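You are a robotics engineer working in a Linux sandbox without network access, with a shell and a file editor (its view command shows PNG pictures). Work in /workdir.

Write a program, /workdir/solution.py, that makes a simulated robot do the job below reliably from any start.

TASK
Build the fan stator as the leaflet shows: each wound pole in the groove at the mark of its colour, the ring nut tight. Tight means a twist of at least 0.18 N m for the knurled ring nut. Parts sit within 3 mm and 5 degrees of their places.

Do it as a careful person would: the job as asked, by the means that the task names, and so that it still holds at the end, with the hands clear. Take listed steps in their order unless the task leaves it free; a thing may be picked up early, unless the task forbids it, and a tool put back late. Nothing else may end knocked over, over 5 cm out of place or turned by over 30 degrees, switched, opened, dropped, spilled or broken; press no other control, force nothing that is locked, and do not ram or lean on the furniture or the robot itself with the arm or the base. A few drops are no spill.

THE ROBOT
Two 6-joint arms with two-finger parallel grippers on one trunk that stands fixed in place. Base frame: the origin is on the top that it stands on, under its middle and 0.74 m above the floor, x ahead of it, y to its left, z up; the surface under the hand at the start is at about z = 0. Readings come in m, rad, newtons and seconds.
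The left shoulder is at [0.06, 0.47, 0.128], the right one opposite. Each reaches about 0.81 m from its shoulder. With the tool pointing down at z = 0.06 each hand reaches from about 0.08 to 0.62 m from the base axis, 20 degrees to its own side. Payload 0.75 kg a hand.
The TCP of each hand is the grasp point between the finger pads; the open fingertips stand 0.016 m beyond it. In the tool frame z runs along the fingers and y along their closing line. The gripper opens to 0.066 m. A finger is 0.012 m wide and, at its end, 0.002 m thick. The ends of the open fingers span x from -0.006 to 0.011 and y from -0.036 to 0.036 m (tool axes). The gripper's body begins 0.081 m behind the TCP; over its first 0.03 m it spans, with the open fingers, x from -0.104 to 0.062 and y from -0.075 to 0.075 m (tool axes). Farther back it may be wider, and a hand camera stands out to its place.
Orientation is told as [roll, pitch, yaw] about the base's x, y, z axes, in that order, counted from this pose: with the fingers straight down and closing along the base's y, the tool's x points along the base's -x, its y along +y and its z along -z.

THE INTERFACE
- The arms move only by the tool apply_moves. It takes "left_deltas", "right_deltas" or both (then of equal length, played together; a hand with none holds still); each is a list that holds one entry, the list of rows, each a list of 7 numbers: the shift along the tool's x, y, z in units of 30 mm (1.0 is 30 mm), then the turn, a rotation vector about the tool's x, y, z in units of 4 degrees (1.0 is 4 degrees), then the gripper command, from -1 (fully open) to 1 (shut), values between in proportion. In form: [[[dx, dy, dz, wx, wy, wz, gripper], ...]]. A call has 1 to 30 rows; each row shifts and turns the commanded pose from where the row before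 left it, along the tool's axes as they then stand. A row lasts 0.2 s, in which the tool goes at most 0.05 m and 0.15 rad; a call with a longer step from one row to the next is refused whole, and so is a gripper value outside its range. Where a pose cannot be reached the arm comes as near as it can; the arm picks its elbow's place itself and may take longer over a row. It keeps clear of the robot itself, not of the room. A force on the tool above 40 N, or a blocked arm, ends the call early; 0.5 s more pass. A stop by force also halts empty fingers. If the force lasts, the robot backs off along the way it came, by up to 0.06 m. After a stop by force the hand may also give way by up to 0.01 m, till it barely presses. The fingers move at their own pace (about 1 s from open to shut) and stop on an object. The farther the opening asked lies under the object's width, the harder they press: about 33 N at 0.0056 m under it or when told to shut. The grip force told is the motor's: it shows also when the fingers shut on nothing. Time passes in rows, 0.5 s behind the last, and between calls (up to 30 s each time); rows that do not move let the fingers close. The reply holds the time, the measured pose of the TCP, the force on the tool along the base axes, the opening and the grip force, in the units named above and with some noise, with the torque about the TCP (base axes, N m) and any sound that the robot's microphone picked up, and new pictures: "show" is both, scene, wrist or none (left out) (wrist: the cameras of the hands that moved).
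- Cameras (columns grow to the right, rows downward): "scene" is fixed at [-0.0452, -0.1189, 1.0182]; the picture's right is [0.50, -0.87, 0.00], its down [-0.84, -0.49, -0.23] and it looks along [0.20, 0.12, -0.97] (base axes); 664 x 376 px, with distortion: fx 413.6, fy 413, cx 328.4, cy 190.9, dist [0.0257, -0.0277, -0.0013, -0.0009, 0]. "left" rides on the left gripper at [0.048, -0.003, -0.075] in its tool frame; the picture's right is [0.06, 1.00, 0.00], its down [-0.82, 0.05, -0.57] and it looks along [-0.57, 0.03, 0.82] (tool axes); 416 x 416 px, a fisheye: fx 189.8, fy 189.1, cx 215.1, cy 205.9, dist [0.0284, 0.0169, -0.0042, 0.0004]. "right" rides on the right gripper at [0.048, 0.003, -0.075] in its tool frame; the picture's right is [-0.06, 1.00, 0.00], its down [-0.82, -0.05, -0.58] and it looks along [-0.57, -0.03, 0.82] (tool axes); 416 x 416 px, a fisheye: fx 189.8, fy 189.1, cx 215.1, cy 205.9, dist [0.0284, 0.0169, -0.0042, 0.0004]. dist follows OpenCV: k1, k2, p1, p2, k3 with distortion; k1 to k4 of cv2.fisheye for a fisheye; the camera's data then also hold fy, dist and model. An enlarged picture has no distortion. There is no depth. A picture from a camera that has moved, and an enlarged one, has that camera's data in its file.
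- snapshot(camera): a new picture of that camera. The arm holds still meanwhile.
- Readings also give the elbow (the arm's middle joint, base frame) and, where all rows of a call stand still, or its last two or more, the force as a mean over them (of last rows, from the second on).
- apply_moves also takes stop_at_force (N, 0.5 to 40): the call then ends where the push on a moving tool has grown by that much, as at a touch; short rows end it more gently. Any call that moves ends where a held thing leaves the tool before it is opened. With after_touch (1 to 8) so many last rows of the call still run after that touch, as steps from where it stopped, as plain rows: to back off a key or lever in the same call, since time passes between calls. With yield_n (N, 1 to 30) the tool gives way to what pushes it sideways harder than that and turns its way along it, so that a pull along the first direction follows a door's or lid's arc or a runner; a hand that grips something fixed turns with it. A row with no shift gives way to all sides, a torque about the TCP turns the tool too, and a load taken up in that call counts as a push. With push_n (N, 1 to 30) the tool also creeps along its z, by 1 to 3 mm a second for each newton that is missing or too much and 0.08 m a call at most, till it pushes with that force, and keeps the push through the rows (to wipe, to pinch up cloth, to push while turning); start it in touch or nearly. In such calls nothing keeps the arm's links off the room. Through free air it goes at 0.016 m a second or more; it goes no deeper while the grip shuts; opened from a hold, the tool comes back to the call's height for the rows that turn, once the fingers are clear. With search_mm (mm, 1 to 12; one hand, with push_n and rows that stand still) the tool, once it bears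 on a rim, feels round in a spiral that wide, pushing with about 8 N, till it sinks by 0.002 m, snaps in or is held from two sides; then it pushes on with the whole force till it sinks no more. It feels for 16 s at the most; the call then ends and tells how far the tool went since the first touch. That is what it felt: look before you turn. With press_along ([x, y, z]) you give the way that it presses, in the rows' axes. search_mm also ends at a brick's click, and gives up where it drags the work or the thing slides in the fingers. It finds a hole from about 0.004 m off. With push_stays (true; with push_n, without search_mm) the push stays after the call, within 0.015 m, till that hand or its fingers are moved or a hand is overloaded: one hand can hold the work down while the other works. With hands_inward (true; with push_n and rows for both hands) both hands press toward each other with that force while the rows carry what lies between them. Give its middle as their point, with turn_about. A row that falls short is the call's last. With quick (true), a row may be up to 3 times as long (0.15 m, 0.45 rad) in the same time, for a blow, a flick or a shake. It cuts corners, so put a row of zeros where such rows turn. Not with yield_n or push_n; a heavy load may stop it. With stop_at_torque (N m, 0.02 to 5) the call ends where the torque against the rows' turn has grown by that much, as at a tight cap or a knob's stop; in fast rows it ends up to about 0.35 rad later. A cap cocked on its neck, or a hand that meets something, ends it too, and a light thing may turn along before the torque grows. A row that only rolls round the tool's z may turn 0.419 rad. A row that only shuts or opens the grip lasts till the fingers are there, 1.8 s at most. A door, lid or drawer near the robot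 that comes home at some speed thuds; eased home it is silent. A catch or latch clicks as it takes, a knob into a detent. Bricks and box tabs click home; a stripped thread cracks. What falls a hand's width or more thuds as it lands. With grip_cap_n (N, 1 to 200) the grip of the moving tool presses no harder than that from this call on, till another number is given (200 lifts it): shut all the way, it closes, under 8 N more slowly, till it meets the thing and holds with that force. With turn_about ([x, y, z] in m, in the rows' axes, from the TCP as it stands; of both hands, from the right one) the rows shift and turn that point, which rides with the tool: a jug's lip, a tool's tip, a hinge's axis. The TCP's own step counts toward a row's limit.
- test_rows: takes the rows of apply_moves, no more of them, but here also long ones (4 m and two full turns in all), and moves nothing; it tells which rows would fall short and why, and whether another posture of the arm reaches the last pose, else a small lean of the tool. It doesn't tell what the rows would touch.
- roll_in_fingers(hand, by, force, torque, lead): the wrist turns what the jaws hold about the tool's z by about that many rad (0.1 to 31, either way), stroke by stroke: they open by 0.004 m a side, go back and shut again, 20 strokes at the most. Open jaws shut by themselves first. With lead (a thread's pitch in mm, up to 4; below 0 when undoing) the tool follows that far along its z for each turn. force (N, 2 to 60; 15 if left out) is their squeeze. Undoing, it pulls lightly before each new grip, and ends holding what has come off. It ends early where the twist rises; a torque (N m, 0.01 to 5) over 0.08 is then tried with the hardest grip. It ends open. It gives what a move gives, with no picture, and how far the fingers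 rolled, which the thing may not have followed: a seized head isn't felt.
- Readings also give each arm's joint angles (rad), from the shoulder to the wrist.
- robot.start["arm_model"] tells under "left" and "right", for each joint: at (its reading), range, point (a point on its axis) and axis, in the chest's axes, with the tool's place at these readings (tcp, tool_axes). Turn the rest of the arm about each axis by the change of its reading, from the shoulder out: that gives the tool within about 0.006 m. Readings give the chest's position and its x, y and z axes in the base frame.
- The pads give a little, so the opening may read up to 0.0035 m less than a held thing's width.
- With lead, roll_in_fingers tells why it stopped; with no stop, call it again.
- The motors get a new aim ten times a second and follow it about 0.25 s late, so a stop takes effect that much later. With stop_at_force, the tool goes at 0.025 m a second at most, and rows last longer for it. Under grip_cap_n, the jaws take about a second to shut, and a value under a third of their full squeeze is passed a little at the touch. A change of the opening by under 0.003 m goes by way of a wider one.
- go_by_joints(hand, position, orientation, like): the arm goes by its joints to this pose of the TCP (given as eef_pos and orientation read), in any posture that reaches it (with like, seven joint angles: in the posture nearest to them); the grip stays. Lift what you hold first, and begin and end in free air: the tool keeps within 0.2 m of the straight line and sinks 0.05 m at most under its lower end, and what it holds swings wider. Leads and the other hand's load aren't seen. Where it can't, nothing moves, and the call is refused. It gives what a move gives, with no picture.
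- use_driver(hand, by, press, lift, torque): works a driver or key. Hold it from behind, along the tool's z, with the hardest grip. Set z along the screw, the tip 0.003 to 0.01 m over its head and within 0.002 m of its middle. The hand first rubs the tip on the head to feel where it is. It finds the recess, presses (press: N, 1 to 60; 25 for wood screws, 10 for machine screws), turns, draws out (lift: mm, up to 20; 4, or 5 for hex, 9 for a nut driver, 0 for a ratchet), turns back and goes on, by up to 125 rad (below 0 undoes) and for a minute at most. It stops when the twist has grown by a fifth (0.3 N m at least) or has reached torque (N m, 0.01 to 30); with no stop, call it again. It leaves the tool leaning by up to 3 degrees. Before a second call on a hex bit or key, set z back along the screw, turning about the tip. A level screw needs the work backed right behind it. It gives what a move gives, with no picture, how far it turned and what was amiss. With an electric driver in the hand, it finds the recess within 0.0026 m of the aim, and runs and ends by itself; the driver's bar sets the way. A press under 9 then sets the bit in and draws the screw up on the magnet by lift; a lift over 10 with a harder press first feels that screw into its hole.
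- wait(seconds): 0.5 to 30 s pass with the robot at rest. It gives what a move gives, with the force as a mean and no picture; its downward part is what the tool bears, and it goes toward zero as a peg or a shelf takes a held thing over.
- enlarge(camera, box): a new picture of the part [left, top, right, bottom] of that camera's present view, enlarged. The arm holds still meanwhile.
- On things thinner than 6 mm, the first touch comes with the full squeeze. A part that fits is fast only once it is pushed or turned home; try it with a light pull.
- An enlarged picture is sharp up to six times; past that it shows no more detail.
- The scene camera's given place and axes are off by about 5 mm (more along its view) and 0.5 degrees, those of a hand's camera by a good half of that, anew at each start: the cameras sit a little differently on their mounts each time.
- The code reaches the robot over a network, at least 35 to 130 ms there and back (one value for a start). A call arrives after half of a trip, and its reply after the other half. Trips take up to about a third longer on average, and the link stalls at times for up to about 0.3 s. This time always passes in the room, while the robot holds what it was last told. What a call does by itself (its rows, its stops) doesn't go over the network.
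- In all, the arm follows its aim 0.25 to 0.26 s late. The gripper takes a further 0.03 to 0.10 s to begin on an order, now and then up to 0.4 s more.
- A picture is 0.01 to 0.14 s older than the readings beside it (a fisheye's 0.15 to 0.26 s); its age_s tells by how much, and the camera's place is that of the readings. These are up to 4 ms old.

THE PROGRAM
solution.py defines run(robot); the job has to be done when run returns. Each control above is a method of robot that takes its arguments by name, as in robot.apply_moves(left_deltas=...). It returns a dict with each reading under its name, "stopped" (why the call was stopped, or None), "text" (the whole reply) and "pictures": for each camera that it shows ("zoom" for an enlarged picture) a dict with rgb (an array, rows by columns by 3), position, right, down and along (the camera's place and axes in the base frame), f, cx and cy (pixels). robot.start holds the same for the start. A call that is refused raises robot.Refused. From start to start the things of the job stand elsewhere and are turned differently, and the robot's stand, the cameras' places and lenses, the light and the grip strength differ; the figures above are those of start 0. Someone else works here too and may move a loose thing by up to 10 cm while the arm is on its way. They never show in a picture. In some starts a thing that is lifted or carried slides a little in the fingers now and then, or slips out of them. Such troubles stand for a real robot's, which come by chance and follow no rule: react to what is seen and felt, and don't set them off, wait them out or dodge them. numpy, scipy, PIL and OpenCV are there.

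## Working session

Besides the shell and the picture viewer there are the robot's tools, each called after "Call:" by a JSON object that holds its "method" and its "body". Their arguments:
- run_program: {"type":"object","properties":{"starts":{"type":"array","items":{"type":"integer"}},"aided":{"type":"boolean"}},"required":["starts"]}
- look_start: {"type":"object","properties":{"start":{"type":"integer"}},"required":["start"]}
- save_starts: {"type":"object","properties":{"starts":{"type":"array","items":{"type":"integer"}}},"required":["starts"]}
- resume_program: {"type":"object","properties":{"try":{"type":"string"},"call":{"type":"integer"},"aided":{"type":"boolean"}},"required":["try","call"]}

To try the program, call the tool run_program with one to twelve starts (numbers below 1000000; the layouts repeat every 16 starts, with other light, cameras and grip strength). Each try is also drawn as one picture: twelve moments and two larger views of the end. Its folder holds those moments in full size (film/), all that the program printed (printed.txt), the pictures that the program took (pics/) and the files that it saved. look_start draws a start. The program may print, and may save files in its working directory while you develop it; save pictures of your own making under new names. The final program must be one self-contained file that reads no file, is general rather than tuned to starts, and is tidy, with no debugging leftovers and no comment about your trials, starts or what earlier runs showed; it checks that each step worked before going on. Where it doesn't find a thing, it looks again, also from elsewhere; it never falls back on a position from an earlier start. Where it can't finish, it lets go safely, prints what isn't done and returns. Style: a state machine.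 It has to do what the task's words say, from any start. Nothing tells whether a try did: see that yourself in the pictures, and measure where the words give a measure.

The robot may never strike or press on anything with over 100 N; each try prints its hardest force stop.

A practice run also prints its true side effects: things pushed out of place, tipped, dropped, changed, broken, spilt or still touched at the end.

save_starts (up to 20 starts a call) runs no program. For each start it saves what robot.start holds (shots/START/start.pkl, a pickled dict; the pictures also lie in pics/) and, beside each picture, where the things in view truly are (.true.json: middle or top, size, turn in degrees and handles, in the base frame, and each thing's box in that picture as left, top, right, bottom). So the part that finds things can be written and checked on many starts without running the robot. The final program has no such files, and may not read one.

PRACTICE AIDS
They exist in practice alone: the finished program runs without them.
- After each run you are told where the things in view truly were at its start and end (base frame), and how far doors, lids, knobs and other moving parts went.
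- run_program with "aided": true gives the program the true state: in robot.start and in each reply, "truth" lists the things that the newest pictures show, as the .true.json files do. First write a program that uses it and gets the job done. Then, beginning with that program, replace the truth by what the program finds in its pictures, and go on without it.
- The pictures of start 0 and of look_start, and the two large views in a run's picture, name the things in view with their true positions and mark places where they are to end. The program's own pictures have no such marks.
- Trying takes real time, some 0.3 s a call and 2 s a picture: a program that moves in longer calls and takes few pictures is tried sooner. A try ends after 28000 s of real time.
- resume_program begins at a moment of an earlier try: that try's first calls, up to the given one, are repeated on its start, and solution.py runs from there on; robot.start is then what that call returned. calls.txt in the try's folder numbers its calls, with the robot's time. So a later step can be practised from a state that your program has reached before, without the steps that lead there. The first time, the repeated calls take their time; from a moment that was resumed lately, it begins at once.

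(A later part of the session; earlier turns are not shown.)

```bash
cd /workdir && wc -l src/*.py && cat src/a_geometry.py src/b_shapes.py
```

```text
    86 src/a_geometry.py
   173 src/b_shapes.py
   236 src/c_camera.py
   172 src/d_finders.py
   259 src/e_arm.py
    32 src/f_calibration.py
   226 src/g_bench.py
   255 src/h_lookout.py
   240 src/i_planner.py
   572 src/m_job.py
  2251 total
import collections
import contextlib
import functools
import itertools

import cv2
import numpy as np
from scipy.optimize import least_squares
from scipy.spatial import ConvexHull
from scipy.spatial.transform import Rotation

MM = 0.001
DEG = np.pi / 180
X, Y, Z = np.eye(3)
TOOL_DOWN = np.diag([-1.0, 1.0, -1.0])


# ---------------------------------------------------------------- poses

def turn(vector):
    return cv2.Rodrigues(np.asarray(vector, float))[0]


def turn_vector(matrix):
    return Rotation.from_matrix(matrix).as_rotvec()


def pose(rotation=np.eye(3), position=(0, 0, 0)):
    out = np.eye(4)
    out[:3, :3], out[:3, 3] = rotation, position
    return out


def shift(vector):
    return pose(position=vector)


def inverse(frame):
    return pose(frame[:3, :3].T, -frame[:3, :3].T @ frame[:3, 3])


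def apply(frame, points):
    return np.asarray(points) @ frame[:3, :3].T + frame[:3, 3]


def nudged(frame, step, pivot=(0, 0, 0)):
    """The frame shifted by step[:3] and turned by step[3:] about its own point pivot."""
    rotation = turn(step[3:]) @ frame[:3, :3]
    return pose(rotation, apply(frame, pivot) + step[:3] - rotation @ pivot)


def difference(goal, frame, pivot=(0, 0, 0)):
    """The step for which nudged(frame, step, pivot) is the goal."""
    return np.r_[apply(goal, pivot) - apply(frame, pivot), turn_vector(goal[:3, :3] @ frame[:3, :3].T)]


def norm(vectors):
    return np.linalg.norm(vectors, axis=-1)


def unit(vectors):
    return vectors / np.maximum(norm(vectors), 1e-12)[..., None]


def heading(angle):
    return np.array([np.cos(angle), np.sin(angle), 0.0])


def wrapped(angle):
    return (angle + np.pi) % (2 * np.pi) - np.pi


def swing(start, end):
    """The smallest rotation that takes one direction to another."""
    axis = np.cross(start, end)
    return turn(unit(axis) * np.arctan2(norm(axis), start @ end))


def raster(count, cell):
    """A square of points round the origin, in the plane of x and y."""
    steps = (np.arange(count) - (count - 1) / 2) * cell
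    return np.stack(np.meshgrid(steps, steps, [0.0]), -1)[:, :, 0]


def tool_down(yaw, position):
    return pose(turn(Z * yaw) @ TOOL_DOWN, position)
# ---------------------------------------------------------------- shapes of the parts

NOTHING, STEEL, PLASTIC, COPPER, CREAM, RED, YELLOW, BLUE, BLACK, BRASS, TRACK, TIN = range(12)


class Shape:
    """A union of convex solids, each given by its corners in mm and its material."""

    def __init__(self, solids, spacing=0.8):
        planes, owners, edges = [], [], []
        for index, (corners, _) in enumerate(solids):
            hull = ConvexHull(np.asarray(corners, float))
            faces = np.unique(hull.equations.round(5), axis=0)
            planes.append(faces)
            owners += [index] * len(faces)
            for i, j in ((i, j) for i, near in enumerate(hull.neighbors) for j in near if i < j):
                first, second = hull.equations[[i, j], :3]
                if first @ second < 0.99999:
                    a, b = hull.points[np.intersect1d(hull.simplices[i], hull.simplices[j])]
                    count = max(1, round(norm(b - a) / spacing))
                    edges += [np.r_[(a + (b - a) * (k + 0.5) / count) * MM, unit(b - a), first, second, index]
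                              for k in range(count)]
        planes, edges = np.vstack(planes), np.array(edges)
        self.normals, self.offsets = planes[:, :3].astype(np.float32), planes[:, 3] * MM
        self.first_plane = np.searchsorted(owners, np.arange(len(solids)))
        self.materials = np.array([material for _, material in solids])
        self.solids = [np.asarray(corners, float) * MM for corners, _ in solids]
        self.corners = np.vstack(self.solids)
        self.centre = (self.corners.min(0) + self.corners.max(0)) / 2
        self.radius = norm(self.corners - self.centre).max()
        self.points, self.tangents, self.left, self.right = np.split(edges[:, :12], 4, axis=1)
        self.owners = edges[:, 12].astype(int)

    def cast(self, eye, directions):
        """Distance to the first solid along each ray from the eye, and that solid's number or -1."""
        slope = self.normals @ directions.T.astype(np.float32)
        slope[slope == 0] = 1e-9
        reach = -(self.normals @ eye + self.offsets).astype(np.float32)[:, None] / slope
        entries, exits = np.where(slope < 0, reach, 0), np.where(slope > 0, reach, 9)
        distance, solid = np.full(len(directions), 9.0), np.full(len(directions), -1)
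        for index, (a, b) in enumerate(zip(self.first_plane, np.r_[self.first_plane[1:], len(slope)])):
            entry = entries[a:b].max(0)
            hit = (entry < exits[a:b].min(0)) & (entry < distance)
            distance[hit], solid[hit] = entry[hit], index
        return distance, solid

    def gap(self, points):
        """How far points lie outside the shape at least; below zero inside it."""
        gaps = norm(points - self.centre) - self.radius
        near = gaps < 45 * MM
        if near.any():
            heights = points[near].astype(np.float32) @ self.normals.T + self.offsets.astype(np.float32)
            gaps[near] = np.maximum.reduceat(heights, self.first_plane, axis=1).min(1)
        return gaps

    def material_of(self, solid):
        return np.where(solid < 0, NOTHING, self.materials[solid])

    def outline(self, eye, wanted):
        """Edge points seen from the eye: place, direction across, foreshortening, material behind and ahead."""
        sight = unit(self.points - eye)
        front_left, front_right = (sight * self.left).sum(1) < 0, (sight * self.right).sum(1) < 0
        sharp = (self.left * self.right).sum(1) < 0.75
        across = np.cross(sight, self.tangents)
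        chosen = wanted & ((front_left ^ front_right) | (front_left & front_right & sharp)) & (norm(across) > 0.2)
        points, across, lengths, owners = self.points[chosen], unit(across[chosen]), norm(across[chosen]), self.owners[chosen]
        depth = norm(points - eye)
        (d0, s0), (d1, s1) = (self.cast(eye, unit(points + side * across - eye)) for side in (-0.15 * MM, 0.15 * MM))
        m0, m1 = self.material_of(s0), self.material_of(s1)
        seen = (np.minimum(d0, d1) > depth - 1.2 * MM) & ((s0 == owners) | (s1 == owners))
        crease = ((m0 == STEEL) | (m0 == BRASS)) & ((s0 == s1) | (np.abs(d0 - d1) > 3 * MM))
        keep = seen & ((m0 != m1) | crease)
        return points[keep], across[keep], lengths[keep], m0[keep], m1[keep]


def prism(polygon, bottom, top):
    return np.array([(x, y, z) for z in (bottom, top) for x, y in polygon], float)


def mirrored(half):
    return list(half) + [(x, -y) for x, y in half]


def circle(radius, count=32):
    return [radius * heading(2 * np.pi * k / count)[:2] for k in range(count)]


def block(near, far, half_width, bottom, top, bevel=0.0):
    corners = prism(mirrored([(near, half_width), (far, half_width)]), bottom, top)
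    inward = np.sign(corners.mean(0) - corners) * bevel
    return np.vstack([corners + inward * (1 - axis) for axis in (X, Y, Z)]) if bevel else corners


def winding(x, half_width, bottom, top, radius):
    arc = [(radius * np.cos(a), radius * np.sin(a)) for a in np.linspace(0, np.pi / 2, 4)]
    return [(x, side * (half_width - radius + dy), z)
            for dy, dz in arc for side in (1, -1) for z in (top - radius + dz, bottom + radius - dz)]


# The hub's frame stands on the bench under the shaft; its x points at a red mark.
GROOVES = 9
PITCH = 2 * np.pi / GROOVES
MARKS = (RED, YELLOW, BLUE)
PLATE_TOP, DISC_TOP, HUB_TOP, SHAFT_TOP = 12 * MM, 18 * MM, 43 * MM, 68 * MM
MARK_RADIUS = 64.25 * MM


def hub_solids():
    corner = np.tan(PITCH / 2)
    flank = np.array([(20.15, 4.97, 0), (26.0, 3.11, 0), (26.0, 26.0 * corner, 0)])
    tooth = np.vstack([flank, flank[:2] * (1, -1, 1) @ turn(Z * PITCH).T])[:, :2]
    turns = [turn(Z * PITCH * k).T for k in range(GROOVES)]
    core = [(np.array([20.15, 20.15 * corner, 0]) @ t)[:2] for t in turns]
    return ([(prism(circle(69.05, 48), 12, 18), CREAM), (prism(core, 18, 43), STEEL),
             (np.vstack([prism(circle(5.95, 16), 43, 67), prism(circle(5.03, 16), 43, 68)]), STEEL)]
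            + [(prism(tooth, 18, 43) @ t, STEEL) for t in turns]
            + [(block(59.7, 68.8, 7, 17.9, 18.1) @ t, MARKS[k % 3]) for k, t in enumerate(turns)])


# A pole's frame is that of the hub turned to its groove and raised to the disc: x runs from dovetail to shoe.
def pole_solids():
    return [(prism(mirrored([(20.5, 4.5), (26.6, 2.5)]), 4.85, 24.9), STEEL),
            (block(26.6, 29.15, 5, 4.85, 24.9), STEEL),
            (block(29.15, 31.55, 8.9, 0, 29.7, 0.5), PLASTIC),
            (winding(31.55, 8, 2, 28, 2.5) + winding(52.2, 12.4, 2, 28, 2.5), COPPER),
            (block(52.2, 54.45, 13.9, 0, 29.7, 0.5), PLASTIC),
            (block(40.7, 54.3, 5.9, 28, 45, 0.7), PLASTIC),
            (prism(mirrored([(54.45, 17), (56.2, 17), (58.0, 9), (58.7, 2)]), 4.85, 24.9), STEEL),
            *((prism(circle(1.35, 14), 44, 45.5) + (47.4, y, 0), TIN) for y in (-3, 3))]


DOVETAIL = np.array([23, 0, 5]) * MM


# The frames of ring and nut lie in the middle of their lower faces.
def ring_solids(*radii):
    bands = zip(radii, itertools.cycle([TRACK, BLACK]))
    return [(prism(circle(27), 0, 10), BLACK)] + [(prism(circle(radius), 5, 10.01 + 0.01 * layer), material)
                                                  for layer, (radius, material) in enumerate(bands)]


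def nut_solids(*section):
    return [([radius * heading((k + side) * 18 * DEG) + z * Z for radius, z in section for side in (0, 1)], BRASS)
            for k in range(20)]


@functools.lru_cache(32)
def fingers(opening, spacing=1e4):
    """The shape of both fingers, in a frame between their tips."""
    corners = np.array([(-5.1, 0, 0), (5.1, 0.3, 0), (-5.1, 1.5, 0), (5.1, 1.5, 0), (-20.7, 4.5, -46), (20.7, 4.5, -46),
                        (-16.1, 15.4, -46), (16.1, 15.4, -46)]) + Y * opening / 2 / MM
    return Shape([(corners * (1, side, 1), BLACK) for side in (1, -1)], spacing)


def turned_over(shape):
    """The motion that takes a round part onto itself with its faces swapped."""
    return pose(turn(X * np.pi), 2 * shape.centre)


def slab(near, far, half_width, bottom, top):
    return Shape([(block(near, far, half_width, bottom, top), NOTHING)], 1e4)


HUB, POLE = Shape(hub_solids(), 1.5), Shape(pole_solids(), 0.7)
BOBBIN = Shape([(np.vstack([block(29.15, 31.55, 8.9, 0, 29.7), block(52.2, 54.45, 13.9, 0, 29.7)]), NOTHING)], 1e4)
HUB_CORE = Shape([(prism(circle(26.3, 18), 18, 42.5), STEEL), (prism(circle(5.9, 12), 42, 68), STEEL)], 1e4)
RING, MERGED_RING = Shape(ring_solids(25.2, 23.0, 21.7, 19.5, 18.2, 16.0), 4.0), Shape(ring_solids(25.2, 16.0), 4.0)
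NUT = Shape(nut_solids((6.2, 1), (7.1, 0), (13.55, 0), (13.55, 13), (7.1, 13), (6.2, 12)), 2.0)
NUT_FACE = Shape(nut_solids((7.1, 12.95), (13.5, 12.95), (13.5, 13), (7.1, 13)), 2.0)
# A part goes by its telling colour.
SHAPES = {RED: POLE, YELLOW: POLE, BLUE: POLE, COPPER: RING, BRASS: NUT}
NAMES = {RED: "red pole", YELLOW: "yellow pole", BLUE: "blue pole", COPPER: "connection ring", BRASS: "ring nut"}
LEAFLET_STEPS = [RED] * 3 + [YELLOW] * 3 + [BLUE] * 3 + [COPPER, BRASS]
```

```bash
cd /workdir && cat src/c_camera.py src/d_finders.py
```

```text
# ---------------------------------------------------------------- pictures

TABLE_TINT = np.array([0.79, 1.0, 0.88])
# Tints are red - green and green - blue, as shares of the brightness, and how much lighter than its ground it is.
COLOUR = {NOTHING: (-0.02, 0.01, 0), STEEL: (0, 0, 0), BLACK: (0, 0, 0), CREAM: (0.01, 0.065, 0), BRASS: (0.04, 0.11, 0),
          COPPER: (0.21, 0.15, 0), RED: (0.35, 0.01, 0), YELLOW: (0.08, 0.26, 0), BLUE: (-0.09, -0.23, 0),
          TRACK: (0.08, 0.06, 0.1), TIN: (0, 0.02, 0)}
# Middle and half width of the hue in degrees, and the least strength of the tint.
HUES = {RED: (0, 13, 0.13), COPPER: (36, 22, 0.10), YELLOW: (75, 15, 0.14), BLUE: (248, 18, 0.12),
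        BRASS: (75, 22, 0.05)}


class View:
    """One picture, white-balanced, with its lens and the camera's frame."""

    def __init__(self, picture, gains, frame):
        self.picture, self.frame = picture, frame
        self.rgb = np.asarray(picture["rgb"], np.float32) * np.float32(gains)
        self.focus = np.array([picture["f"], picture.get("fy", picture["f"])])
        self.middle = np.array([picture["cx"], picture["cy"]])
        self.model, self.dist = picture.get("model"), np.array(picture.get("dist", ()), float)
        self.size = np.array(self.rgb.shape[1::-1])
        smooth = cv2.GaussianBlur(self.rgb, (0, 0), 0.7)
        red, green, blue = cv2.split(smooth)
        total = red + green + blue + 20
        self.chroma = cv2.merge([(red - green) / total, (green - blue) / total])
        self.light = np.log(smooth + 15)
        self.tint = np.dstack([self.chroma, 0.2 * self.light[..., 0]])

    def merged(self, width):
        """The view with dark lines up to this width in pixels filled in."""
        kernel = cv2.getStructuringElement(cv2.MORPH_ELLIPSE, (int(width) | 1,) * 2)
        return View(dict(self.picture, rgb=cv2.morphologyEx(self.rgb, cv2.MORPH_CLOSE, kernel)), np.ones(3), self.frame)

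    def share(self, material, darker=0.35):
        """For each pixel, from 0 to 1, how much it has the colour of this material; black is so much darker than most."""
        if material == BLACK:
            light = self.light.mean(2)
            return np.clip((np.percentile(light, 75) - light - darker) / 0.2, 0, 1) * np.float32(norm(self.chroma) < 0.05)
        middle, half, least = HUES[material]
        strength, hue = cv2.cartToPolar(*cv2.split(self.chroma), angleInDegrees=True)
        off = np.abs((hue - middle + 180) % 360 - 180)
        return np.clip(0.5 + (half - off) / 6, 0, 1) * np.clip(0.5 + (strength / least - 1) * 2, 0, 1)

    def pixels(self, points):
        """Where points, given in the camera's frame, show in the picture."""
        if self.model == "fisheye":
            radius = norm(points[..., :2])
            angle = np.arctan2(radius, points[..., 2])
            bent = angle * np.polyval(np.r_[self.dist[::-1], 1], angle ** 2)
            flat = points[..., :2] * (bent / np.maximum(radius, 1e-9))[..., None]
        else:
            flat = points[..., :2] / np.maximum(points[..., 2:], 1e-4)
            if self.model == "radial":
                square = np.minimum((flat ** 2).sum(-1, keepdims=True), 1.5)
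                flat = flat * (1 + self.dist[0] * square + self.dist[1] * square ** 2)
        return flat * self.focus + self.middle

    def project(self, points):
        return self.pixels(apply(inverse(self.frame), points))

    def inside(self, pixels, margin=0):
        return ((pixels >= margin) & (pixels <= self.size - 1 - margin)).all(-1)

    def ray(self, pixel):
        """The direction, in the base frame, in which a pixel looks."""
        flat = np.zeros(2)
        for _ in range(12):
            angle = norm(flat)
            direction = np.r_[unit(flat) * np.sin(angle), np.cos(angle)]
            flat = flat + 0.7 * (pixel - self.pixels(direction)) / self.focus
        return self.frame[:3, :3] @ direction


def sample(image, pixels):
    return cv2.remap(image, pixels.astype(np.float32), None, cv2.INTER_LINEAR, borderMode=cv2.BORDER_REPLICATE)


def camera_frame(picture):
    axes = np.array([picture["right"], picture["down"], picture["along"]]).T
    return pose(Rotation.from_matrix(axes).as_matrix(), picture["position"])


def facing(direction):
    """A camera's axes when it is swung to look along this direction."""
    return swing(Z, unit(direction))


class Eye:
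    """A camera of the robot; its colours are balanced on the green bench."""

    def __init__(self, robot, name):
        self.robot, self.name = robot, name
        self.gains, self.bench_pixels = np.ones(3), 2000
        self.place = camera_frame(robot.start["pictures"][name])
        self.balance(robot.start["pictures"][name])
        self.lens = View(robot.start["pictures"][name], self.gains, self.place)

    @property
    def camera(self):
        return self.place

    def balance(self, picture):
        rgb = np.asarray(picture["rgb"], float).reshape(-1, 3)
        red, green, blue = rgb.T
        bench = rgb[(green > 1.12 * red) & (green > 1.02 * blue) & (green > 40) & (green < 230)]
        if len(bench) > self.bench_pixels:
            self.gains, self.bench_pixels = TABLE_TINT / np.median(bench / bench[:, 1:2], axis=0), len(bench)

    def screens(self):
        """Shapes, with their poses in the camera's frame, that always stand in this camera's way."""
        return []

    def snapshot(self):
        picture = self.robot.snapshot(camera=self.name)["pictures"][self.name]
        self.balance(picture)
        return View(picture, self.gains, self.camera)

    def close_up(self, point, radius):
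        """An enlarged picture of the ball round the point, or None where the camera can't see it."""
        middle = apply(inverse(self.camera), point)
        if middle[2] < 0.55 * norm(middle) or not self.lens.inside(self.lens.pixels(middle)):
            return None
        rim = self.lens.pixels(middle + radius * np.array([X, Y, -X, -Y]) @ facing(middle).T)
        half = int(np.clip(np.ptp(rim, axis=0).max() / 2, 35, 145))
        # A large box that reaches to a fisheye's rim comes out coarse.
        leeway = np.maximum(1.35 * self.lens.focus - 1.7 * half, 0)
        centre = np.clip((rim.min(0) + rim.max(0)) / 2, self.lens.middle - leeway, self.lens.middle + leeway)
        left, top = np.clip(centre, half, self.lens.size - half).astype(int) - half
        box = [int(left), int(top), int(left + 2 * half), int(top + 2 * half)]
        return View(self.robot.enlarge(camera=self.name, box=box)["pictures"]["zoom"], self.gains, self.camera)


class Fit:
    """Lays a shape's edges over those of an enlarged picture; poses are in the camera's frame."""

    def __init__(self, view, shape, colour=RED, screens=()):
        self.view, self.shape, self.screens = view, shape, screens
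        self.tints = np.array([COLOUR[colour if m == PLASTIC else m] for m in range(len(COLOUR) + 1)], np.float32)

    def edges(self, frame):
        """Visible edge points with their pixels, normals, expected change of tint and weights."""
        view, shape = self.view, self.shape
        wanted = view.inside(view.pixels(apply(frame, shape.points)), 3)
        points, across, lengths, behind, ahead = shape.outline(inverse(frame)[:3, 3], wanted)
        placed = apply(frame, points)
        free = np.ones(len(points), bool)
        for screen, place in self.screens:
            for side in (-0.5 * MM, 0.5 * MM):
                rays = unit(apply(frame, points + side * across)) @ place[:3, :3]
                free &= screen.cast(inverse(place)[:3, 3], rays)[0] > norm(placed) + 0.5 * MM
        pixels = view.pixels(placed)
        along = np.cross(unit(placed), across @ frame[:3, :3].T)
        normals = unit(view.pixels(placed + 1e-4 * along) - pixels)[:, ::-1] * (1, -1)
        normals *= np.sign(((view.pixels(apply(frame, points + 1e-4 * across)) - pixels) * normals).sum(1))[:, None]
        return points[free], pixels[free], normals[free], (self.tints[ahead] - self.tints[behind])[free], lengths[free]

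    def cover(self, frame, material, share):
        """The mean of a share over where this material of the shape should show; 0 if little of it is in sight."""
        middle = apply(frame, self.shape.centre)
        rays = unit(middle + raster(24, self.shape.radius / 12).reshape(-1, 3) @ facing(middle).T)
        distance, solid = self.shape.cast(inverse(frame)[:3, 3], rays @ frame[:3, :3])
        drawn = self.shape.material_of(solid) == material
        shown = drawn & self.view.inside(self.view.pixels(rays))
        for screen, place in self.screens:
            shown &= screen.cast(inverse(place)[:3, 3], rays @ place[:3, :3])[0] > distance
        return sample(share, self.view.pixels(rays[shown])[None]).mean() if shown.sum() > 0.35 * drawn.sum() else 0.0

    def response(self, pixels, normals, change, offsets, width):
        """How well the picture shows each edge at each offset along its normal, about 1 for a clear one."""
        steps = np.arange(offsets[0] - width, offsets[-1] + width + 0.01, 0.5)
        line = pixels[:, None] + normals[:, None] * steps[:, None]
        aside = normals[:, None, ::-1] * (1.2, -1.2)
        count = round(2 * width)

        def contrast(image):
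            total = np.cumsum(sum(sample(image, line + k * aside) for k in (-1, 0, 1)) / 3, axis=1)
            total = np.concatenate([0 * total[:, :1], total], axis=1)
            ahead = total[:, 2 * count + 1:] - total[:, count + 1:-count]
            return (ahead - total[:, count:-count - 1] + total[:, :-2 * count - 1]) / count

        size = norm(change)
        tinted = (contrast(self.view.tint) * unit(change)[:, None]).sum(2) / np.maximum(size, 0.05)[:, None]
        plain = norm(contrast(self.view.light)) / 0.5
        return np.where(size[:, None] > 0.12, np.maximum(tinted, 0), plain)

    def scan(self, frame, moves, width):
        """For each shift of the pose, how much of its edges the picture shows, blurred to this width in pixels."""
        edges = self.edges(frame)
        if len(edges[0]) < 20:
            return np.zeros(len(moves))
        every = max(1, len(edges[0]) // 350)
        points, _, normals, change, lengths = (column[::every] for column in edges)
        at, half = self.view.pixels(apply(frame, points)[:, None] + moves), normals[:, None] * width
        size = norm(change)[:, None]
        tinted = ((sample(self.view.tint, at + half) - sample(self.view.tint, at - half)) * change[:, None]).sum(2)
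        plain = norm(sample(self.view.light, at + half) - sample(self.view.light, at - half)) / 0.5
        return every * lengths @ (np.where(size > 0.12, tinted / np.maximum(size, 0.05) ** 2, plain).clip(0, 0.8) - 0.1)

    def slide(self, frame, reach):
        """The pose moved across the picture, by at most reach, to where most edges agree."""
        span = reach * self.view.focus[0] / apply(frame, self.shape.centre)[2]
        count = int(min(span / 1.5, 15)) + 1
        moves = raster(2 * count + 1, reach / count).reshape(-1, 3)
        score = self.scan(frame, moves, max(1.5, span / count))
        return shift(moves[np.argmax(score - 0.05 * (score.max() + 1) * (norm(moves) / reach) ** 2)]) @ frame

    def refine(self, frame, reaches=(6, 4, 2.5, 2, 1.5), slack=(0.01, 0.2), pivot=None):
        """Robust least squares on the edges; slack says how far (m, rad) the first guess may be off at the pivot."""
        first, centre = frame, self.shape.centre if pivot is None else pivot
        prior = np.repeat(1 / np.array(slack), 3) * 3
        self.quality = self.evidence = 0.0
        for reach in reaches:
            points, pixels, normals, change, lengths = self.edges(frame)
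            if len(points) < 20:
                return frame
            offsets = np.arange(-2 * reach - 1, 2 * reach + 1.01) / 2
            response = self.response(pixels, normals, change, offsets, min(round(reach + 0.9) / 2, 3))
            best = 1 + np.argmax((np.sqrt(response) * np.exp(-0.25 * (offsets / reach) ** 2))[:, 1:-1], axis=1)
            before, peak, after = (response[np.arange(len(best)), best + k] for k in (-1, 0, 1))
            found = offsets[best] + np.clip(0.25 * (before - after) / np.minimum(before - 2 * peak + after, -1e-6), -0.5, 0.5)
            strength = np.clip((peak - 0.06) / 0.3, 0, 1) * (peak >= np.maximum(before, after))
            targets = pixels + normals * found[:, None]
            for _ in range(4):
                placed = apply(frame, points)
                miss = ((targets - self.view.pixels(placed)) * normals).sum(1)
                pull = np.c_[normals, -(normals * placed[:, :2]).sum(1) / placed[:, 2]] * self.view.focus[0] / placed[:, 2:]
                jacobian = np.c_[pull, np.cross(placed - apply(frame, centre), pull)]
                weight = lengths * strength / (1 + (miss / (0.3 * reach)) ** 2)
                weighted = jacobian.T * weight
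                step = np.linalg.solve(weighted @ jacobian + np.diag(prior ** 2),
                                       weighted @ miss + prior ** 2 * difference(first, frame, centre))
                frame = nudged(frame, step, centre)
            self.quality = np.average(strength * (np.abs(miss) < 0.67 * reach), weights=lengths)
            self.evidence = (self.quality - 0.1) * lengths.sum()
        return frame
# ---------------------------------------------------------------- finding parts in a close picture

# Which way is up, in its own frame, for a pole that stands, lies on a side or lies on its shoe.
POLE_RESTS = unit(np.array([(0, 0, 1), (0.31, 0.95, 0), (0.31, -0.95, 0), (-1, 0, 0)]))


class PoleFinder:
    """Gives a pole's whole pose: outlines from all sides make the guesses, edges refine them."""
    CELLS, CELL, PLAY, DISTANCE = 30, 2 * MM, 4, 0.15

    def __init__(self, count=260):
        height = 1 - (2 * np.arange(count) + 1) / count
        around = np.arange(count) * np.pi * (3 - 5 ** 0.5)
        self.sights = [facing(np.sqrt(1 - h * h) * heading(a) + h * Z) for h, a in zip(height, around)]
        rays = unit(raster(self.CELLS, self.CELL).reshape(-1, 3) + self.DISTANCE * Z)
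        outlines = []
        for sight in self.sights:
            seen = POLE.material_of(POLE.cast(POLE.centre - self.DISTANCE * sight[:, 2], rays @ sight.T)[1])
            for material in (PLASTIC, COPPER):
                mask = (seen == material).astype(np.float32).reshape(self.CELLS, -1)
                outlines.append(cv2.GaussianBlur(mask, (0, 0), 0.5))
        self.outlines = np.array(outlines).reshape(count, -1)

    def guesses(self, view, shares, point):
        """Likely poses, in the camera's frame, of the pole whose middle is near the point."""
        plastic, copper = (cv2.GaussianBlur(s, (0, 0), 0.35 * self.CELL * view.focus[0] / point[2]) for s in shares)
        gains = cv2.merge([2.0 * plastic - 0.8 + 0.2 * copper, 1.6 * copper - 0.7 + 0.2 * plastic])
        grid = raster(self.CELLS + 2 * self.PLAY, self.CELL)
        turns = [facing(point) @ turn(Z * a) for a in np.arange(0, 360, 12) * DEG]
        scores = []
        for axes in turns:
            patch = sample(gains, view.pixels(point + grid @ axes.T))
            windows = np.lib.stride_tricks.sliding_window_view(patch, (self.CELLS, self.CELLS), (0, 1))
            scores.append(self.outlines @ windows.reshape(-1, self.outlines.shape[1]).T)
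        scores = np.array(scores)
        best, place = scores.max(2), scores.argmax(2)
        rotations = np.einsum("aij,bkj->abik", np.array(turns), np.array(self.sights))
        up = np.einsum("i,abij->abj", view.frame[2, :3], rotations)
        choices = [(np.where(up @ rest > np.cos(16 * DEG), best, -1e9).argmax(), rest) for rest in POLE_RESTS]
        free = np.where(up[..., 2] > -0.4, best, -1e9).ravel()
        for _ in range(4):
            index = free.argmax()
            choices.append((index, up.reshape(-1, 3)[index]))
            free[np.einsum("abij,ij->ab", rotations, rotations.reshape(-1, 3, 3)[index]).ravel() > 2.8] = -1e9
        frames = []
        for index, upward in choices:
            a, b = np.unravel_index(index, best.shape)
            if best[a, b] > 0.6 * best.max():
                row, column = np.array(divmod(place[a, b], 2 * self.PLAY + 1)) - self.PLAY
                middle = point + turns[a] @ np.array([column, row, 0]) * self.CELL
                frames.append(pose(rotations[a, b] @ swing(upward, up[a, b]), middle) @ shift(-POLE.centre))
        return frames

    @staticmethod
    def agreement(view, shares, frame):
        """How well the plastic and the copper of a pole at this pose cover those of the picture, 0 to 1."""
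        middle = apply(frame, POLE.centre)
        points = middle + raster(56, 1.05 * MM).reshape(-1, 3) @ facing(middle).T
        solid = POLE.cast(inverse(frame)[:3, 3], unit(points) @ frame[:3, :3])[1]
        near = cv2.dilate((solid >= 0).astype(np.uint8).reshape(56, 56), np.ones((7, 7))).ravel() > 0
        pixels = view.pixels(points)
        common = either = 0
        for material, share in zip((PLASTIC, COPPER), shares):
            drawn = (POLE.material_of(solid) == material)[near & view.inside(pixels)]
            shown = sample(share, pixels[None])[0][near & view.inside(pixels)]
            common, either = common + (drawn * shown).sum(), either + np.maximum(drawn, shown).sum()
        return common / max(either, 1)

    def find(self, view, colour, point, known=None):
        """The pose in the base frame, and its score, of the pole of this colour near the point."""
        shares, fit = (view.share(colour), view.share(COPPER)), Fit(view, POLE, colour)
        to_camera = inverse(view.frame)
        middle = apply(to_camera, point)
        for radius in (36 * MM, 28 * MM):
            grid = middle + raster(40, radius / 20).reshape(-1, 3) @ facing(middle).T
            weight = sample(shares[0] + 0.5 * shares[1], view.pixels(grid)[None])[0] * (norm(grid - middle) < radius)
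            if weight.sum() < 20:
                return None, 0.0
            middle = weight @ grid / weight.sum()
        frames = self.guesses(view, shares, middle)
        if known is not None:
            frames.append(fit.slide(to_camera @ known, 5 * MM))
        scale = view.focus[0] / middle[2] * MM
        found = []
        for frame in frames:
            frame = fit.refine(frame, np.maximum(np.array([3, 2.2, 1.6, 1.2, 0.9, 0.7, 0.5, 0.4]) * scale, 1.5))
            placed = view.frame @ frame
            lowest = apply(placed, POLE.corners)[:, 2].min()
            resting = (POLE_RESTS @ placed[2, :3]).max() > np.cos(6 * DEG)
            score = self.agreement(view, shares, frame) + 0.5 * fit.quality + 0.02 * resting
            found.append((score - 10 * max(0, -lowest - 6 * MM), len(found), placed))
        return max(found)[::-2] if found else (None, 0.0)


def find_round(view, shape, point, known=None, screens=()):
    """The pose in the base frame, and its score, of the ring or the nut near the point; a level one is preferred."""
    to_camera = inverse(view.frame)
    scale = view.focus[0] / apply(to_camera, point)[2] * MM
    fit = rough = Fit(view, shape, screens=screens)
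    leans = [(0, 1), (27, 6), (85, 8)]
    if shape is RING:
        rough, leans = Fit(view.merged(2.6 * scale), MERGED_RING, screens=screens), leans + [(155, 6), (180, 1)]
        body, coloured = BLACK, np.maximum(view.share(BLACK, 0.05), view.share(COPPER) * 0.5)
    else:
        body, coloured = BRASS, cv2.dilate(view.share(BRASS) * np.float32(norm(view.chroma) < 0.21), np.ones((3, 3)))

    def rated(guess):
        level = abs(guess[2, 2]) > np.cos(3 * DEG)
        slack = (0.01, 0.01 if level else 0.3)
        frame = rough.slide(rough.slide(to_camera @ guess, 16 * MM), 3 * MM)
        frame = rough.refine(frame, np.maximum(np.array([0.15, 0.11, 0.07]) * shape.radius / MM * scale, 1.5), slack)
        frame = fit.refine(frame, np.maximum(np.array([1.2, 0.9, 0.7, 0.5, 0.4]) * scale, 1.5), slack)
        match = np.clip(2 * fit.cover(frame, body, coloured) - 0.4, 0, 1)
        return match * fit.evidence * (1.2 if level else 1), match * fit.quality, view.frame @ frame

    found = [rated(pose(turn(heading(2 * np.pi * k / count) * lean * DEG), point) @ shift(-shape.centre))
             for lean, count in leans for k in range(count)] + ([] if known is None else [rated(known)])
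    best = max(found, key=lambda entry: entry[0])[2]
    face, axis = apply(best, 2 * shape.centre), best[:3, 2]
    sight = unit(face - view.frame[:3, 3])
    for normal in (Z * np.sign(axis[2]), 2 * (axis @ sight) * sight - axis):
        found.append(rated(pose(swing(axis, normal) @ best[:3, :3], face) @ shift(-2 * shape.centre)))
    _, score, frame = max(found, key=lambda entry: entry[0])
    if shape is NUT and frame[:3, 2] @ (Z if known is None else known[:3, 2] + 0.3 * Z) < 0:
        frame = frame @ turned_over(NUT)
    return frame, score


MARK_PLACES = np.array([heading(PITCH * k) * MARK_RADIUS + Z * DISC_TOP for k in range(GROOVES)])


def blobs(mask, least):
    _, _, stats, middles = cv2.connectedComponentsWithStats(mask.astype(np.uint8))
    return middles[1:][stats[1:, cv2.CC_STAT_AREA] >= least]


def guess_hub(view, around):
    """The rough pose in the base frame at which a ring of coloured marks shows best."""
    cell = 2 * MM
    grid = raster(300, cell) + (around[0], around[1], DISC_TOP)
    pixels = view.project(grid)
    visible = view.inside(pixels) & (apply(inverse(view.frame), grid)[..., 2] > 0)
    shares = [sample(view.share(colour), pixels) * np.float32(visible) for colour in MARKS]
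    spots = [cv2.blur(cv2.dilate(s, np.ones((5, 5))), (3, 3)) - 2 * cv2.blur(s, (17, 17)) for s in shares]
    found = []
    for yaw in np.arange(0, 120, 4) * DEG:
        steps = np.round(MARK_PLACES @ turn(Z * yaw).T / cell).astype(int)
        score = sum(np.roll(spots[k % 3], (-y, -x), (0, 1)) for k, (x, y, _) in enumerate(steps))
        found.append((score.max(), yaw, *grid.reshape(-1, 3)[score.argmax(), :2]))
    _, yaw, x, y = max(found)
    return pose(turn(Z * yaw), (x, y, 0))


def hub_by_marks(view, frame):
    """The hub's pose in the camera's frame, from a rough one and its coloured marks; None if too few show."""
    expected = view.pixels(apply(frame, MARK_PLACES))
    scale = view.focus[0] / frame[2, 3] * MM
    spots = [np.vstack([blobs(view.share(colour) > 0.5, 25 * scale ** 2), [(1e4, 1e4)]]) for colour in MARKS]
    best, matches = 0, []
    for move in (spot - expected[k] for k in range(GROOVES) for spot in spots[k % 3][:-1]):
        gaps = [norm(spots[k % 3] - expected[k] - move) / scale for k in range(GROOVES)]
        score = sum(max(0, 11 - gap.min()) for gap in gaps)
        if score > best and norm(move) < 60 * scale:
            best, matches = score, [(k, spots[k % 3][gap.argmin()]) for k, gap in enumerate(gaps) if gap.min() < 11]
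    if len(matches) < 5:
        return None
    numbers, pixels = map(np.array, zip(*matches))

    def misses(step):
        return np.r_[(view.pixels(apply(nudged(frame, step), MARK_PLACES[numbers])) - pixels).ravel(), step * np.repeat([30, 8], 3)]

    return nudged(frame, least_squares(misses, np.zeros(6), loss="soft_l1", x_scale=0.01).x)
```

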